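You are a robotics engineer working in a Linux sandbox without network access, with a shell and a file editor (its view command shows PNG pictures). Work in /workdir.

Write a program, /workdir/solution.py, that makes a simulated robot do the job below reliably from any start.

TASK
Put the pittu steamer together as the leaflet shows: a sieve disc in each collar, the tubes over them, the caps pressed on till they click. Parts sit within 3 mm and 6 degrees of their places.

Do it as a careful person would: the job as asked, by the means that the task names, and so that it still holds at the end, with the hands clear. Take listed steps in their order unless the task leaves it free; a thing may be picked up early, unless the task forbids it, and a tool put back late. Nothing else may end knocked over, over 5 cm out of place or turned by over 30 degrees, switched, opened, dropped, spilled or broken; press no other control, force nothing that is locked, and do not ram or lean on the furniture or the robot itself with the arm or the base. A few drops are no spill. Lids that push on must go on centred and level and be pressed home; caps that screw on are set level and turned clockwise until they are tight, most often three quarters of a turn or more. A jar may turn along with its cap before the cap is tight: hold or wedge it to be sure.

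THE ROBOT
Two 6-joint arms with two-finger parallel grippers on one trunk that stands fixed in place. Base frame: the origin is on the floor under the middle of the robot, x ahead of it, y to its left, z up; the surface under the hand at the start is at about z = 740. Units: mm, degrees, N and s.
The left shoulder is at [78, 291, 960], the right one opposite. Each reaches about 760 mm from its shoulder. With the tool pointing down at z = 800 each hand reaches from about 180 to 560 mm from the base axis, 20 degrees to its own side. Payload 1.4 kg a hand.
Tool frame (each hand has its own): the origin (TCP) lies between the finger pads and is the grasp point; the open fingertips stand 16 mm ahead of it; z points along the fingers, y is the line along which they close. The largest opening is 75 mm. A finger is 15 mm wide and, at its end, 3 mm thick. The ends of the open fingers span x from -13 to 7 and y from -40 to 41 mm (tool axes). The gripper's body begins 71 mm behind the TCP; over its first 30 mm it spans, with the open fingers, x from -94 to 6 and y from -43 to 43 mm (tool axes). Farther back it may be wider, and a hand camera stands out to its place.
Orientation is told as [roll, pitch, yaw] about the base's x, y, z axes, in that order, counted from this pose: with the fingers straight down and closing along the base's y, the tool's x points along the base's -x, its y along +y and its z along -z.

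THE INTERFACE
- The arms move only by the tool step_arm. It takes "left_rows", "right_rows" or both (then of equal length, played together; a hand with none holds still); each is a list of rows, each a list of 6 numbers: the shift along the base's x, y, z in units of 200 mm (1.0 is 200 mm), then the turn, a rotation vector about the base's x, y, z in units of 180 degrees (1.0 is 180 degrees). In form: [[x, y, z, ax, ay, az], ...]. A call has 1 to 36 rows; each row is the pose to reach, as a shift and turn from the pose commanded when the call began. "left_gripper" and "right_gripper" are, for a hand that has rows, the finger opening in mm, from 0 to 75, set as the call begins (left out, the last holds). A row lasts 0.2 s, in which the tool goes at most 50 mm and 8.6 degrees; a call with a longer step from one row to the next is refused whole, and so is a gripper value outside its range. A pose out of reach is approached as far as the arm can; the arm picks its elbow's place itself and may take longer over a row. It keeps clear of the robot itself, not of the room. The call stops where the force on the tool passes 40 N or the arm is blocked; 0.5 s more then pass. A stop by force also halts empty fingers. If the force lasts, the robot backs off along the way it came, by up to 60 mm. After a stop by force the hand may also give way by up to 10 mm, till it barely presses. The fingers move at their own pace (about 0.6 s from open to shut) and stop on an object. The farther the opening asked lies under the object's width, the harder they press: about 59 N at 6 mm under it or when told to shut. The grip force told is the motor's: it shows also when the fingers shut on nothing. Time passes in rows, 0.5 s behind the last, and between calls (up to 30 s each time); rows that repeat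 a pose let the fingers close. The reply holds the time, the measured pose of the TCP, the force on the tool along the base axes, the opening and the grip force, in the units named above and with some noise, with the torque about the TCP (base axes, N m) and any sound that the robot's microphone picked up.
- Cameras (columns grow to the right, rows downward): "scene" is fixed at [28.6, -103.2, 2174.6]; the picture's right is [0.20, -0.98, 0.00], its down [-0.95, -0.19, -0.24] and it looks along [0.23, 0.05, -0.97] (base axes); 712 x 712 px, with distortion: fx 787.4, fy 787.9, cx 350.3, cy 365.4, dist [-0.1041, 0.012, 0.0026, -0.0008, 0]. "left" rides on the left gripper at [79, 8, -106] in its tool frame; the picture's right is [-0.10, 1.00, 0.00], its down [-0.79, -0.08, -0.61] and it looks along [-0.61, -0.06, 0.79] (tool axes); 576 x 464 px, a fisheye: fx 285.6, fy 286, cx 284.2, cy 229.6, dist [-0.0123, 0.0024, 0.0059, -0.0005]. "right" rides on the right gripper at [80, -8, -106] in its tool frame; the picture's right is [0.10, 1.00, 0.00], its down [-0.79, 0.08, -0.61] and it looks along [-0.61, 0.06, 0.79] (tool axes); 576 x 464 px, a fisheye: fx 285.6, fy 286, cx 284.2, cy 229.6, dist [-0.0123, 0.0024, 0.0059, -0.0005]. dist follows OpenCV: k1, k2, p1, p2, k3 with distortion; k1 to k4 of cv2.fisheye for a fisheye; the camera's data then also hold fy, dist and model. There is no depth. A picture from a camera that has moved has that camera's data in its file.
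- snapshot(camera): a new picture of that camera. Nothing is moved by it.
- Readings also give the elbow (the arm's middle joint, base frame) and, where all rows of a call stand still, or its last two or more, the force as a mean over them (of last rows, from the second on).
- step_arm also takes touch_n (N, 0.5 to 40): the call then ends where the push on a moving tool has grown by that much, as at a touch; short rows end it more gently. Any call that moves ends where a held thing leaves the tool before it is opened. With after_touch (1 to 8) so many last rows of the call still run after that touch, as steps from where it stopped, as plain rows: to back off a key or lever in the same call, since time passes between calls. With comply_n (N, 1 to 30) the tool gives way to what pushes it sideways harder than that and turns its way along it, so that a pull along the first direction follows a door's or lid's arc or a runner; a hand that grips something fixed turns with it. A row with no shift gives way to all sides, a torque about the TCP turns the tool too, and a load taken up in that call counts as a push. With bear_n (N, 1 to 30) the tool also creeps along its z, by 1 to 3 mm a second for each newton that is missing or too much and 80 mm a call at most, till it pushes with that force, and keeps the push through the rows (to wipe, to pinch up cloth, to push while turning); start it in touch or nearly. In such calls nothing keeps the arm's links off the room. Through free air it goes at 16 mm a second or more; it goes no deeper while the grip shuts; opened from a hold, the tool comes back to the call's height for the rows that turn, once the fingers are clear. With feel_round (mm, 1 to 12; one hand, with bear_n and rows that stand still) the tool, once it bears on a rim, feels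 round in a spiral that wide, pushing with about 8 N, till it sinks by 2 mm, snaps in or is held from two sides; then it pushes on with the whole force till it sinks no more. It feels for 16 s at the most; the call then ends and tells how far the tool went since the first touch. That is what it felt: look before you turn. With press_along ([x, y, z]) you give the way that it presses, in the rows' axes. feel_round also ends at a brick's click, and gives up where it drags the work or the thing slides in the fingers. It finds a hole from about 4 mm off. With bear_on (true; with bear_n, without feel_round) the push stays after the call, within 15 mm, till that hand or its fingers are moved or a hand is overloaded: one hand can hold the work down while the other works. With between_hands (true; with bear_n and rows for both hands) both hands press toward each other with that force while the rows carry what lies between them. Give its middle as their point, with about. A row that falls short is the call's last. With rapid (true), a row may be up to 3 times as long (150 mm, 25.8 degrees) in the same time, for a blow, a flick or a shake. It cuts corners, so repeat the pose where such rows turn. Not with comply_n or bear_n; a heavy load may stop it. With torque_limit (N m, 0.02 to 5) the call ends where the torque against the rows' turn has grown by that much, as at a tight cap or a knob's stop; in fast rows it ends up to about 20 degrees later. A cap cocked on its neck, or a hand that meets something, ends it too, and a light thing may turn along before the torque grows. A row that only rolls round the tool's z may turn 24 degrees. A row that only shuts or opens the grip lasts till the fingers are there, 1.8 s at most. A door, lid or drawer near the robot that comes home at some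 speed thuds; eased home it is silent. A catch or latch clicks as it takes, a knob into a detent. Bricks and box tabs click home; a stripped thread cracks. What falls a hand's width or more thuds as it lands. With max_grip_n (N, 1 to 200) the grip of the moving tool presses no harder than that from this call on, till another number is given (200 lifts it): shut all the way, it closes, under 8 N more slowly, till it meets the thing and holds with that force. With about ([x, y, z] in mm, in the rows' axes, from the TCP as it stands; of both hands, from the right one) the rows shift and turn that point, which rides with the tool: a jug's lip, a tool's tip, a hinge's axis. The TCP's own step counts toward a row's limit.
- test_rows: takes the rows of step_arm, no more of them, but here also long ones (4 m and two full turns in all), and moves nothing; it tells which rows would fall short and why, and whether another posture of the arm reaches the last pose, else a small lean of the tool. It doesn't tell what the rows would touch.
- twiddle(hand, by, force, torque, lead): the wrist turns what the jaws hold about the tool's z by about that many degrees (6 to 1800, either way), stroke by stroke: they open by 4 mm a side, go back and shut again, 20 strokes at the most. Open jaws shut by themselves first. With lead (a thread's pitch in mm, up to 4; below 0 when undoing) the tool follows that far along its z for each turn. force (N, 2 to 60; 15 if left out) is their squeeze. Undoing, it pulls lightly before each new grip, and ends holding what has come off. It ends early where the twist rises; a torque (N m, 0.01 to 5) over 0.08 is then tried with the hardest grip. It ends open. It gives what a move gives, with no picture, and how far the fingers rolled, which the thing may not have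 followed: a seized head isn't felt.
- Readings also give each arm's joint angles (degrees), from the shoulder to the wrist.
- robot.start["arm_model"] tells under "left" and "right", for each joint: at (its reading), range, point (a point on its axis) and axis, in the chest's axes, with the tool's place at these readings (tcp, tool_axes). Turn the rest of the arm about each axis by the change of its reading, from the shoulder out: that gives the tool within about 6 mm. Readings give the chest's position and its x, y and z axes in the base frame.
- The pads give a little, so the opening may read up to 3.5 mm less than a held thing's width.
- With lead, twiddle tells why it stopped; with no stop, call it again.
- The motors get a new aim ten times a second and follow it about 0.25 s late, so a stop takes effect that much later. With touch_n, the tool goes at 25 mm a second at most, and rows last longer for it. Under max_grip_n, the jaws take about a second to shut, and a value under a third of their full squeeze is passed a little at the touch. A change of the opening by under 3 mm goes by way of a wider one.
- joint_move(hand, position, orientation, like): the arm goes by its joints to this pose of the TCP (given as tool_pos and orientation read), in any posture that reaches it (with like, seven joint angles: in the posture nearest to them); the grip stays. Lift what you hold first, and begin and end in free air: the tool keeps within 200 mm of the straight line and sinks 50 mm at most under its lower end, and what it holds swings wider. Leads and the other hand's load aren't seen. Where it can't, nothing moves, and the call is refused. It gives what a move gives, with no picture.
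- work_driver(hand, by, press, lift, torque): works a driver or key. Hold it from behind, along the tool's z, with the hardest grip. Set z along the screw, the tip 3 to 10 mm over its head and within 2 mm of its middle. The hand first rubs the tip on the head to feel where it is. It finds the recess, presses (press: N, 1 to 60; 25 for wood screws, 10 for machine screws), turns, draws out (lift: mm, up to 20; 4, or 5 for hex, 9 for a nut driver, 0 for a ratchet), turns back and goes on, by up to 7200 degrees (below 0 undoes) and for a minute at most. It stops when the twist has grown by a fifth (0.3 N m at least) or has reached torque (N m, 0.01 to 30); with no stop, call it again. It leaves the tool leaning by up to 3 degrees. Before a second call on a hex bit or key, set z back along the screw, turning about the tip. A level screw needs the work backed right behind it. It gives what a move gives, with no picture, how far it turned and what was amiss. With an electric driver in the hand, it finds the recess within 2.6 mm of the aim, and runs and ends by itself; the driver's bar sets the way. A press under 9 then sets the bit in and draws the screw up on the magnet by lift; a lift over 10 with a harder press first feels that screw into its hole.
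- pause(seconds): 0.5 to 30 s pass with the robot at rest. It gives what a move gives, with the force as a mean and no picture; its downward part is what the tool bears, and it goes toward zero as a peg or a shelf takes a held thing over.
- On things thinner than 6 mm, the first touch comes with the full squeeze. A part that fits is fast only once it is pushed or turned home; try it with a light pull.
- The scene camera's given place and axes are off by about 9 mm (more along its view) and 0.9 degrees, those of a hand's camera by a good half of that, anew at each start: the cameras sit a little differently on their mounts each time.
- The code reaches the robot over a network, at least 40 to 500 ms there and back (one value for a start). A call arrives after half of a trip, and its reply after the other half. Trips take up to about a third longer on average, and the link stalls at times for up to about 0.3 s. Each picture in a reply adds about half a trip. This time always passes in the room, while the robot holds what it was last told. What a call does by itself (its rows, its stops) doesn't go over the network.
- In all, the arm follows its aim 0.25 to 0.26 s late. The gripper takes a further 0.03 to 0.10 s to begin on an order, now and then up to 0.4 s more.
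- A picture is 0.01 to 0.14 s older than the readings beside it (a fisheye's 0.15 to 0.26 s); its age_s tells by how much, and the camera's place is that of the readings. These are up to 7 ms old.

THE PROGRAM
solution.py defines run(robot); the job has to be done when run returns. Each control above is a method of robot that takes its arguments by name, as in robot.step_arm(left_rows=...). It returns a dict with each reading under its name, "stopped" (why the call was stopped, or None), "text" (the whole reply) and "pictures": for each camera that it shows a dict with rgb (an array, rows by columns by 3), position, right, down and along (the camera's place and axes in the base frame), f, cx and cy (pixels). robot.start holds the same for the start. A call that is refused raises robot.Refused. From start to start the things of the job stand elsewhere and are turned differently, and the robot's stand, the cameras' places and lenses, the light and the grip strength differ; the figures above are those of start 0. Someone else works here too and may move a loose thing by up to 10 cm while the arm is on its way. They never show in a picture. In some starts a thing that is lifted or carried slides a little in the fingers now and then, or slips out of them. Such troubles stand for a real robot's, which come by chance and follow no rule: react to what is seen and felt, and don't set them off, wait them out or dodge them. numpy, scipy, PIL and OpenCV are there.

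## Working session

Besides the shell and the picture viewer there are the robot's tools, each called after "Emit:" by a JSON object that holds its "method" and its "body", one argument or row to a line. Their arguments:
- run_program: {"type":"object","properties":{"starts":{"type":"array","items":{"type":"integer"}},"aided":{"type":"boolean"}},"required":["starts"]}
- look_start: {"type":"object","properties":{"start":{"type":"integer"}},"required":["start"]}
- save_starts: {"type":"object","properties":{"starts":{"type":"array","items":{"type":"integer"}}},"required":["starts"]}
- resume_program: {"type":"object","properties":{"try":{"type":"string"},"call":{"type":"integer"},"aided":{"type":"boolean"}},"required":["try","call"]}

Start 0 reads:
t: 0.0
left_tool_pos: [299.9, 146.3, 979.9]
left_orientation: [-1.2, -0.2, -0.3]
left_ft_force: [0.0, 0.0, -1.4]
left_wrist_torque: [-0.03, 0.0, 0.01]
left_gripper_width: 75.0
left_grip_force: 0.0
left_joint angles: [28.0, 10.4, 0.0, 93.2, 75.7, 89.0, 27.7]
left_elbow: [121.0, 268.2, 1219.6]
right_tool_pos: [318.6, -105.1, 978.6]
right_orientation: [0.0, -1.2, 1.1]
right_ft_force: [-0.3, -0.1, 0.1]
right_wrist_torque: [0.01, 0.0, 0.0]
right_gripper_width: 75.3
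right_grip_force: 0.2
right_joint angles: [33.1, 18.5, 0.0, 83.1, 77.4, 90.6, 32.1]
right_elbow: [144.6, -244.8, 1206.5]
chest position: [0.1, -0.1, 960.1]
chest axes: [[1.0, 0.0004, 0.0], [-0.0004, 1.0, 0.0], [0.0, 0.0, 1.0]]
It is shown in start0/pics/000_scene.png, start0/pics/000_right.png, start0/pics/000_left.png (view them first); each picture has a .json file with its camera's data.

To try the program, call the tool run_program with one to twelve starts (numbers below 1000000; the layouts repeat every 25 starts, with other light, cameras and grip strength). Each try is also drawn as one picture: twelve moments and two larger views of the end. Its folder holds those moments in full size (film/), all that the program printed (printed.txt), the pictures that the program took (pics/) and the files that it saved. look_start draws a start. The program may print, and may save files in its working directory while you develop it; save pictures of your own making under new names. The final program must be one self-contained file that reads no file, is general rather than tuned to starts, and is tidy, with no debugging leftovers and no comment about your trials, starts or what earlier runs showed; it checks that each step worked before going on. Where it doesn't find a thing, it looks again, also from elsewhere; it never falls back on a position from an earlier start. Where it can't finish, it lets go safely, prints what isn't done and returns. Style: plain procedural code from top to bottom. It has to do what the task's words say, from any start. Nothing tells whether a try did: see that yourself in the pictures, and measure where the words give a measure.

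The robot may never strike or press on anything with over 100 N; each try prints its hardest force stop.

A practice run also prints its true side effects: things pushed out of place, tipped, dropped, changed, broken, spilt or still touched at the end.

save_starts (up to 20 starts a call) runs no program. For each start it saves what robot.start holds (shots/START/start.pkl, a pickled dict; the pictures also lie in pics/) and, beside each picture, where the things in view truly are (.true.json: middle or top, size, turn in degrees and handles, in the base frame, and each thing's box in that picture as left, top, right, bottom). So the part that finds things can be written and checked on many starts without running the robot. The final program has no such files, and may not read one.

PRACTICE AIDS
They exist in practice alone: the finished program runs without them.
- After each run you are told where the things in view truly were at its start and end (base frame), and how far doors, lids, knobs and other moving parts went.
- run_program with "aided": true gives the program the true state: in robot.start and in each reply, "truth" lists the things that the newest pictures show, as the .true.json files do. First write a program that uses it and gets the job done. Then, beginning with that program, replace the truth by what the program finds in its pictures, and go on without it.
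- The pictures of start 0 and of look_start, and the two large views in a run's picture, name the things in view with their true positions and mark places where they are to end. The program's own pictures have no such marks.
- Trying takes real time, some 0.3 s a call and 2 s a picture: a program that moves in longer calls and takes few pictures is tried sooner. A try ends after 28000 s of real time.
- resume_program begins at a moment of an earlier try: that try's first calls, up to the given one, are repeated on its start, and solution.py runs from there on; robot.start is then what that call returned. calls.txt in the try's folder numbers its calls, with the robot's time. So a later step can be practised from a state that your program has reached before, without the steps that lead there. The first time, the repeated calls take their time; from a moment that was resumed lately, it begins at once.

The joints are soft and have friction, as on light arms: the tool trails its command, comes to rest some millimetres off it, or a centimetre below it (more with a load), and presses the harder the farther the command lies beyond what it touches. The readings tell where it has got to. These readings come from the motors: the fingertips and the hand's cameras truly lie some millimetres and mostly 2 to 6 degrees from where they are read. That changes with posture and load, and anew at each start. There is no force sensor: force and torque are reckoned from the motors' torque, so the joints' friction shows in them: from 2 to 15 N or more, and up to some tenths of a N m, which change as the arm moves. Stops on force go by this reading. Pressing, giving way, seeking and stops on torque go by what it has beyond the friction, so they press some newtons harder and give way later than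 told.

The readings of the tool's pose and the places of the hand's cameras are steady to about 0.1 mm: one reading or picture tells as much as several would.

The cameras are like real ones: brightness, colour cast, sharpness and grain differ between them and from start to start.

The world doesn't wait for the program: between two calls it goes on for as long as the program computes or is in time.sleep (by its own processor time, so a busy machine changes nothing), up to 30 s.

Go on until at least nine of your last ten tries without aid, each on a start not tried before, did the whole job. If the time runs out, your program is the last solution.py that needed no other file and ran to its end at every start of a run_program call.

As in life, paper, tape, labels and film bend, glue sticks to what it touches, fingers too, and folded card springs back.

```bash
cd /workdir; ls -laR . | head -50; for f in start0/pics/*.json; do echo $f; cat $f; echo; done; nproc; free -g; python3 -V; pip list 2>/dev/null
```

```text
.:
total 16
drwxr-xr-x  4 agent agent 4096 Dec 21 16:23 .
drwxr-xr-x 22 root  root  4096 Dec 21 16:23 ..
drwxr-xr-x  2 agent agent 4096 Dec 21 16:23 pics
drwxr-xr-x  3 agent agent 4096 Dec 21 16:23 start0

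./pics:
total 8
drwxr-xr-x 2 agent agent 4096 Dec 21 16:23 .
drwxr-xr-x 4 agent agent 4096 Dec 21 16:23 ..

./start0:
total 12
drwxr-xr-x 3 agent agent 4096 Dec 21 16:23 .
drwxr-xr-x 4 agent agent 4096 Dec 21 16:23 ..
drwxr-xr-x 2 agent agent 4096 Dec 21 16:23 pics

./start0/pics:
total 1308
drwxr-xr-x 2 agent agent   4096 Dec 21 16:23 .
drwxr-xr-x 3 agent agent   4096 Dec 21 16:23 ..
-rw-r--r-- 1 agent agent    275 Jan  1  1970 000_left.json
-rw-r--r-- 1 agent agent 342416 Jan  1  1970 000_left.png
-rw-r--r-- 1 agent agent    273 Jan  1  1970 000_right.json
-rw-r--r-- 1 agent agent 335610 Jan  1  1970 000_right.png
-rw-r--r-- 1 agent agent    270 Jan  1  1970 000_scene.json
-rw-r--r-- 1 agent agent 635976 Jan  1  1970 000_scene.png
start0/pics/000_left.json
{"position": [220.2, 157.2, 1087.0], "right": [0.1028, 0.9945, -0.0208], "down": [0.7845, -0.0682, 0.6164], "along": [0.6116, -0.0797, -0.7872], "f": 285.6, "cx": 284.2, "cy": 229.6, "fy": 286.0, "dist": [-0.0123, 0.0024, 0.0059, -0.0005], "model": "fisheye", "age_s": 0.249}
start0/pics/000_right.json
{"position": [238.4, -114.5, 1085.2], "right": [-0.116, 0.9933, -0.002], "down": [0.7722, 0.0915, 0.6288], "along": [0.6247, 0.0715, -0.7775], "f": 285.6, "cx": 284.2, "cy": 229.6, "fy": 286.0, "dist": [-0.0123, 0.0024, 0.0059, -0.0005], "model": "fisheye", "age_s": 0.212}
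start0/pics/000_scene.json
{"position": [28.6, -103.2, 2174.6], "right": [0.199, -0.98, 0.0], "down": [-0.952, -0.1933, -0.2372], "along": [0.2324, 0.0472, -0.9715], "f": 787.4, "cx": 350.3, "cy": 365.4, "fy": 787.9, "dist": [-0.1041, 0.012, 0.0026, -0.0008, 0], "model": "radial", "age_s": 0.098}
2
               total        used        free      shared  buff/cache   available
Mem:               3           0           3           0           0           3
Swap:              0           0           0
Python 3.13.15
```

View /workdir/start0/pics/000_scene.png

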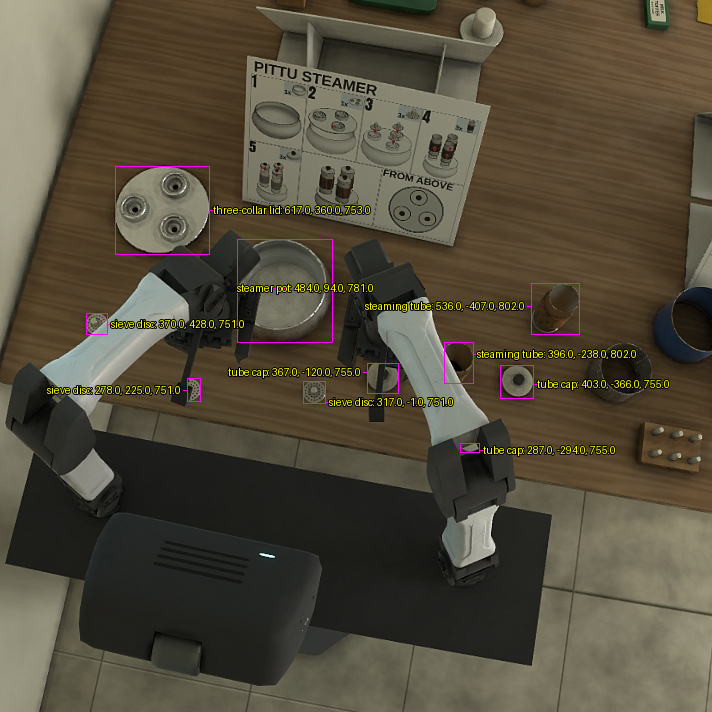

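View /workdir/start0/pics/000_right.png

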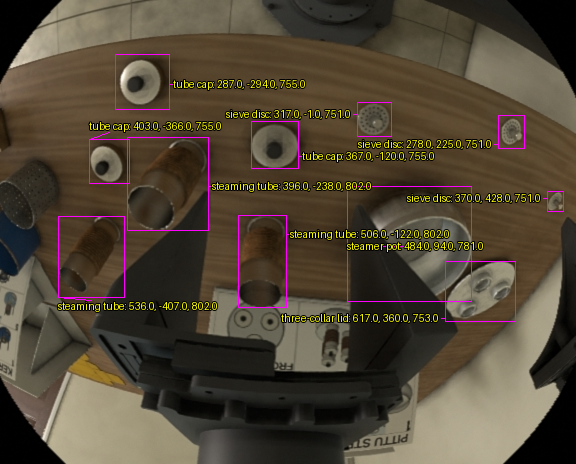

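View /workdir/start0/pics/000_left.png

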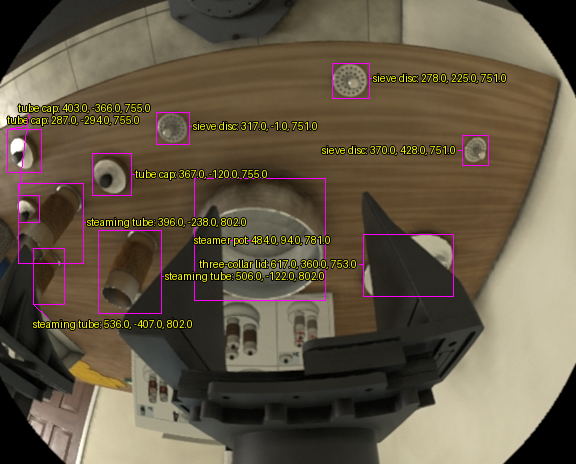

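Emit:
{"method": "save_starts", "body": {
  "starts": [0,1,2,3,4,5,6,7,8,9,10,11,12,13,14,15,16,17,18,19]
}}

```text
shots/0: start.pkl, pics/000_scene.true.json, pics/000_right.true.json, pics/000_left.true.json
shots/1: start.pkl, pics/000_scene.true.json, pics/000_right.true.json, pics/000_left.true.json
shots/2: start.pkl, pics/000_scene.true.json, pics/000_right.true.json, pics/000_left.true.json
shots/3: start.pkl, pics/000_scene.true.json, pics/000_right.true.json, pics/000_left.true.json
shots/4: start.pkl, pics/000_scene.true.json, pics/000_right.true.json, pics/000_left.true.json
shots/5: start.pkl, pics/000_scene.true.json, pics/000_right.true.json, pics/000_left.true.json
shots/6: start.pkl, pics/000_scene.true.json, pics/000_right.true.json, pics/000_left.true.json
shots/7: start.pkl, pics/000_scene.true.json, pics/000_right.true.json, pics/000_left.true.json
shots/8: start.pkl, pics/000_scene.true.json, pics/000_right.true.json, pics/000_left.true.json
shots/9: start.pkl, pics/000_scene.true.json, pics/000_right.true.json, pics/000_left.true.json
shots/10: start.pkl, pics/000_scene.true.json, pics/000_right.true.json, pics/000_left.true.json
shots/11: start.pkl, pics/000_scene.true.json, pics/000_right.true.json, pics/000_left.true.json
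shots/12: start.pkl, pics/000_scene.true.json, pics/000_right.true.json, pics/000_left.true.json
shots/13: start.pkl, pics/000_scene.true.json, pics/000_right.true.json, pics/000_left.true.json
shots/14: start.pkl, pics/000_scene.true.json, pics/000_right.true.json, pics/000_left.true.json
shots/15: start.pkl, pics/000_scene.true.json, pics/000_right.true.json, pics/000_left.true.json
shots/16: start.pkl, pics/000_scene.true.json, pics/000_right.true.json, pics/000_left.true.json
shots/17: start.pkl, pics/000_scene.true.json, pics/000_right.true.json, pics/000_left.true.json
shots/18: start.pkl, pics/000_scene.true.json, pics/000_right.true.json, pics/000_left.true.json
shots/19: start.pkl, pics/000_scene.true.json, pics/000_right.true.json, pics/000_left.true.json
```

```bash
cd /workdir; ls -R shots | head -40; python3 -c "
import numpy, scipy, cv2, PIL; print(numpy.__version__, scipy.__version__, cv2.__version__, PIL.__version__)"; cat shots/0/pics/*scene*.true.json
```

```text
shots:
0
1
10
11
12
13
14
15
16
17
18
19
2
3
4
5
6
7
8
9

shots/0:
pics
start.pkl

shots/0/pics:
000_left.json
000_left.png
000_left.true.json
000_right.json
000_right.png
000_right.true.json
000_scene.json
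000_scene.png
000_scene.true.json

shots/1:
pics
start.pkl
2.3.5 1.16.1 4.12.0 12.3.0
{"time_s": 0.0, "things": [{"name": "steamer pot", "centre": [484.0, 94.0, 781.0], "size": [191.0, 191.0, 82.0], "yaw": 72.0, "tilt": 0, "foot_top_z": [740.0, 822.0], "box": [237, 239, 332, 342]}, {"name": "three-collar lid", "centre": [617.0, 360.0, 753.0], "size": [184.0, 184.0, 26.0], "yaw": 13.0, "tilt": 0, "foot_top_z": [740.0, 766.0], "box": [115, 166, 209, 254]}, {"name": "sieve disc", "centre": [317.0, -1.0, 751.0], "size": [41.0, 41.0, 22.0], "yaw": -108.0, "tilt": 0, "foot_top_z": [740.0, 762.0], "box": [303, 381, 325, 403]}, {"name": "steaming tube", "centre": [506.0, -122.0, 802.0], "size": [60.0, 60.0, 125.0], "yaw": 75.0, "tilt": 0, "foot_top_z": [740.0, 865.0]}, {"name": "sieve disc", "centre": [370.0, 428.0, 751.0], "size": [41.0, 41.0, 22.0], "yaw": 12.0, "tilt": 0, "foot_top_z": [740.0, 762.0], "box": [86, 313, 107, 334]}, {"name": "steaming tube", "centre": [536.0, -407.0, 802.0], "size": [60.0, 60.0, 125.0], "yaw": -111.0, "tilt": 0, "foot_top_z": [740.0, 865.0], "box": [531, 283, 579, 334]}, {"name": "sieve disc", "centre": [278.0, 225.0, 751.0], "size": [41.0, 41.0, 22.0], "yaw": 114.0, "tilt": 0, "foot_top_z": [740.0, 762.0], "box": [187, 378, 200, 401]}, {"name": "steaming tube", "centre": [396.0, -238.0, 802.0], "size": [60.0, 60.0, 125.0], "yaw": 79.0, "tilt": 0, "foot_top_z": [740.0, 865.0], "box": [444, 342, 473, 383]}, {"name": "tube cap", "centre": [287.0, -294.0, 755.0], "size": [59.0, 59.0, 31.0], "yaw": 127.0, "tilt": 0, "foot_top_z": [740.0, 771.0], "box": [460, 443, 479, 452]}, {"name": "tube cap", "centre": [367.0, -120.0, 755.0], "size": [59.0, 59.0, 31.0], "yaw": -166.0, "tilt": 0, "foot_top_z": [740.0, 771.0], "box": [367, 363, 398, 393]}, {"name":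 "tube cap", "centre": [403.0, -366.0, 755.0], "size": [59.0, 59.0, 31.0], "yaw": -146.0, "tilt": 0, "foot_top_z": [740.0, 771.0], "box": [500, 365, 533, 398]}]}
```

Emit:
{"method": "save_starts", "body": {
  "starts": [20,21,22,23,24,25,26,27,28,29,30,31,32,33,34,35,36,37,38,39]
}}

```text
shots/20: start.pkl, pics/000_scene.true.json, pics/000_right.true.json, pics/000_left.true.json
shots/21: start.pkl, pics/000_scene.true.json, pics/000_right.true.json, pics/000_left.true.json
shots/22: start.pkl, pics/000_scene.true.json, pics/000_right.true.json, pics/000_left.true.json
shots/23: start.pkl, pics/000_scene.true.json, pics/000_right.true.json, pics/000_left.true.json
shots/24: start.pkl, pics/000_scene.true.json, pics/000_right.true.json, pics/000_left.true.json
shots/25: start.pkl, pics/000_scene.true.json, pics/000_right.true.json, pics/000_left.true.json
shots/26: start.pkl, pics/000_scene.true.json, pics/000_right.true.json, pics/000_left.true.json
shots/27: start.pkl, pics/000_scene.true.json, pics/000_right.true.json, pics/000_left.true.json
shots/28: start.pkl, pics/000_scene.true.json, pics/000_right.true.json, pics/000_left.true.json
shots/29: start.pkl, pics/000_scene.true.json, pics/000_right.true.json, pics/000_left.true.json
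shots/30: start.pkl, pics/000_scene.true.json, pics/000_right.true.json, pics/000_left.true.json
shots/31: start.pkl, pics/000_scene.true.json, pics/000_right.true.json, pics/000_left.true.json
shots/32: start.pkl, pics/000_scene.true.json, pics/000_right.true.json, pics/000_left.true.json
shots/33: start.pkl, pics/000_scene.true.json, pics/000_right.true.json, pics/000_left.true.json
shots/34: start.pkl, pics/000_scene.true.json, pics/000_right.true.json, pics/000_left.true.json
shots/35: start.pkl, pics/000_scene.true.json, pics/000_right.true.json, pics/000_left.true.json
shots/36: start.pkl, pics/000_scene.true.json, pics/000_right.true.json, pics/000_left.true.json
shots/37: start.pkl, pics/000_scene.true.json, pics/000_right.true.json, pics/000_left.true.json
shots/38: start.pkl, pics/000_scene.true.json, pics/000_right.true.json, pics/000_left.true.json
shots/39: start.pkl, pics/000_scene.true.json, pics/000_right.true.json, pics/000_left.true.json
```

```bash
cd /workdir; mkdir -p tools view; cat > tools/mont.py <<'E'
import sys, cv2, numpy as np
out=sys.argv[1]; nc=int(sys.argv[2]); sc=float(sys.argv[3]); fs=sys.argv[4:]
ims=[cv2.imread(f) for f in fs]
ims=[cv2.resize(i,None,fx=sc,fy=sc,interpolation=cv2.INTER_AREA if sc<1 else cv2.INTER_CUBIC) for i in ims]
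h=max(i.shape[0] for i in ims); w=max(i.shape[1] for i in ims)
nr=(len(ims)+nc-1)//nc
M=np.zeros((nr*h,nc*w,3),np.uint8)
for k,(i,f) in enumerate(zip(ims,fs)):
    cv2.putText(i,'/'.join(f.split('/')[-3:]).replace('pics/',''),(4,14),0,0.45,(0,255,255),1)
    M[k//nc*h:k//nc*h+i.shape[0],k%nc*w:k%nc*w+i.shape[1]]=i
cv2.imwrite(out,M)
E
python3 tools/mont.py view/a.png 3 0.9 shots/{1,2,3,4,5,6}/pics/000_scene.png
python3 tools/mont.py view/b.png 3 0.9 shots/{7,8,9,10,11,12}/pics/000_scene.png
python3 - <<'E'
import pickle,json,glob
s=pickle.load(open('shots/0/start.pkl','rb'))
for k,v in s.items():
    if k=='pictures': print({c:list(p.keys()) for c,p in v.items()})
    else: print(k,v)
E
```

```text
stopped None
text t: 0.0
left_tool_pos: [299.9, 146.3, 979.9]
left_orientation: [-1.2, -0.2, -0.3]
left_ft_force: [0.0, 0.0, -1.4]
left_wrist_torque: [-0.03, 0.0, 0.01]
left_gripper_width: 75.0
left_grip_force: 0.0
left_joint angles: [28.0, 10.4, 0.0, 93.2, 75.7, 89.0, 27.7]
left_elbow: [121.0, 268.2, 1219.6]
right_tool_pos: [318.6, -105.1, 978.6]
right_orientation: [0.0, -1.2, 1.1]
right_ft_force: [-0.3, -0.1, 0.1]
right_wrist_torque: [0.01, 0.0, 0.0]
right_gripper_width: 75.3
right_grip_force: 0.2
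right_joint angles: [33.1, 18.5, 0.0, 83.1, 77.4, 90.6, 32.1]
right_elbow: [144.6, -244.8, 1206.5]
chest position: [0.1, -0.1, 960.1]
chest axes: [[1.0, 0.0004, 0.0], [-0.0004, 1.0, 0.0], [0.0, 0.0, 1.0]]
t 0.0
left_tool_pos [299.9, 146.3, 979.9]
left_orientation [-1.2, -0.2, -0.3]
left_ft_force [0.0, 0.0, -1.4]
left_wrist_torque [-0.03, 0.0, 0.01]
left_gripper_width 75.0
left_grip_force 0.0
left_joint angles [28.0, 10.4, 0.0, 93.2, 75.7, 89.0, 27.7]
left_elbow [121.0, 268.2, 1219.6]
right_tool_pos [318.6, -105.1, 978.6]
right_orientation [0.0, -1.2, 1.1]
right_ft_force [-0.3, -0.1, 0.1]
right_wrist_torque [0.01, 0.0, 0.0]
right_gripper_width 75.3
right_grip_force 0.2
right_joint angles [33.1, 18.5, 0.0, 83.1, 77.4, 90.6, 32.1]
right_elbow [144.6, -244.8, 1206.5]
chest position [0.1, -0.1, 960.1]
chest axes [[1.0, 0.0004, 0.0], [-0.0004, 1.0, 0.0], [0.0, 0.0, 1.0]]
{'scene': ['position', 'right', 'down', 'along', 'f', 'cx', 'cy', 'fy', 'dist', 'model', 'age_s', 'rgb'], 'right': ['position', 'right', 'down', 'along', 'f', 'cx', 'cy', 'fy', 'dist', 'model', 'age_s', 'rgb'], 'left': ['position', 'right', 'down', 'along', 'f', 'cx', 'cy', 'fy', 'dist', 'model', 'age_s', 'rgb']}
arm_model {'left': {'at': [27.97, 10.4, 0.0, 93.2, 75.66, 89.02, 27.67], 'range': [[-148.0, 173.0], [-88.0, 118.0], [0.0, 0.0], [2.0, 175.0], [-88.0, 88.0], [2.0, 178.0], [-118.0, 118.0]], 'point': [[60.0, 300.0, -40.9], [77.7, 290.6, 0.0], [77.7, 290.6, 0.0], [119.8, 268.2, 259.7], [342.5, 149.9, 260.4], [378.3, 131.0, 186.9], [343.5, 148.8, 151.1]], 'axis': [[0.0, 0.0, -1.0], [0.469, 0.8832, 0.0], [0.0, 0.0, 0.0], [0.469, 0.8832, 0.0], [0.469, 0.8832, 0.0], [0.8831, -0.4689, 0.0128], [-0.0033, 0.0212, 0.9998]], 'slides': [False, False, False, False, False, False, False], 'tcp': [299.9, 146.2, 19.9],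 'tool_axes': [[-1.0, 0.0052, -0.0034], [0.0053, 0.9998, -0.0211], [0.0033, -0.0212, -0.9998]]}, 'right': {'at': [33.15, 18.53, 0.0, 83.07, 77.37, 90.64, 32.06], 'range': [[-148.0, 173.0], [-88.0, 118.0], [0.0, 0.0], [2.0, 175.0], [-88.0, 88.0], [2.0, 178.0], [-118.0, 118.0]], 'point': [[60.0, -300.0, -40.9], [76.7, -289.0, 0.0], [76.7, -289.0, 0.0], [147.0, -243.2, 250.3], [358.0, -105.4, 259.8], [392.2, -83.0, 186.6], [359.9, -104.6, 150.6]], 'axis': [[0.0, 0.0, 1.0], [-0.5468, 0.8373, 0.0], [0.0, 0.0, 0.0], [-0.5468, 0.8373, 0.0], [-0.5468, 0.8373, 0.0], [-0.8371, -0.5467, -0.0181], [0.0213, 0.0006, -0.9998]], 'slides': [False, False, False, False, False, False, False], 'tcp': [318.7, -105.4, 18.7], 'tool_axes': [[-0.9996, -0.0189, -0.0213], [-0.0189, 0.9998, 0.0002], [0.0213, 0.0006, -0.9998]]}}
```

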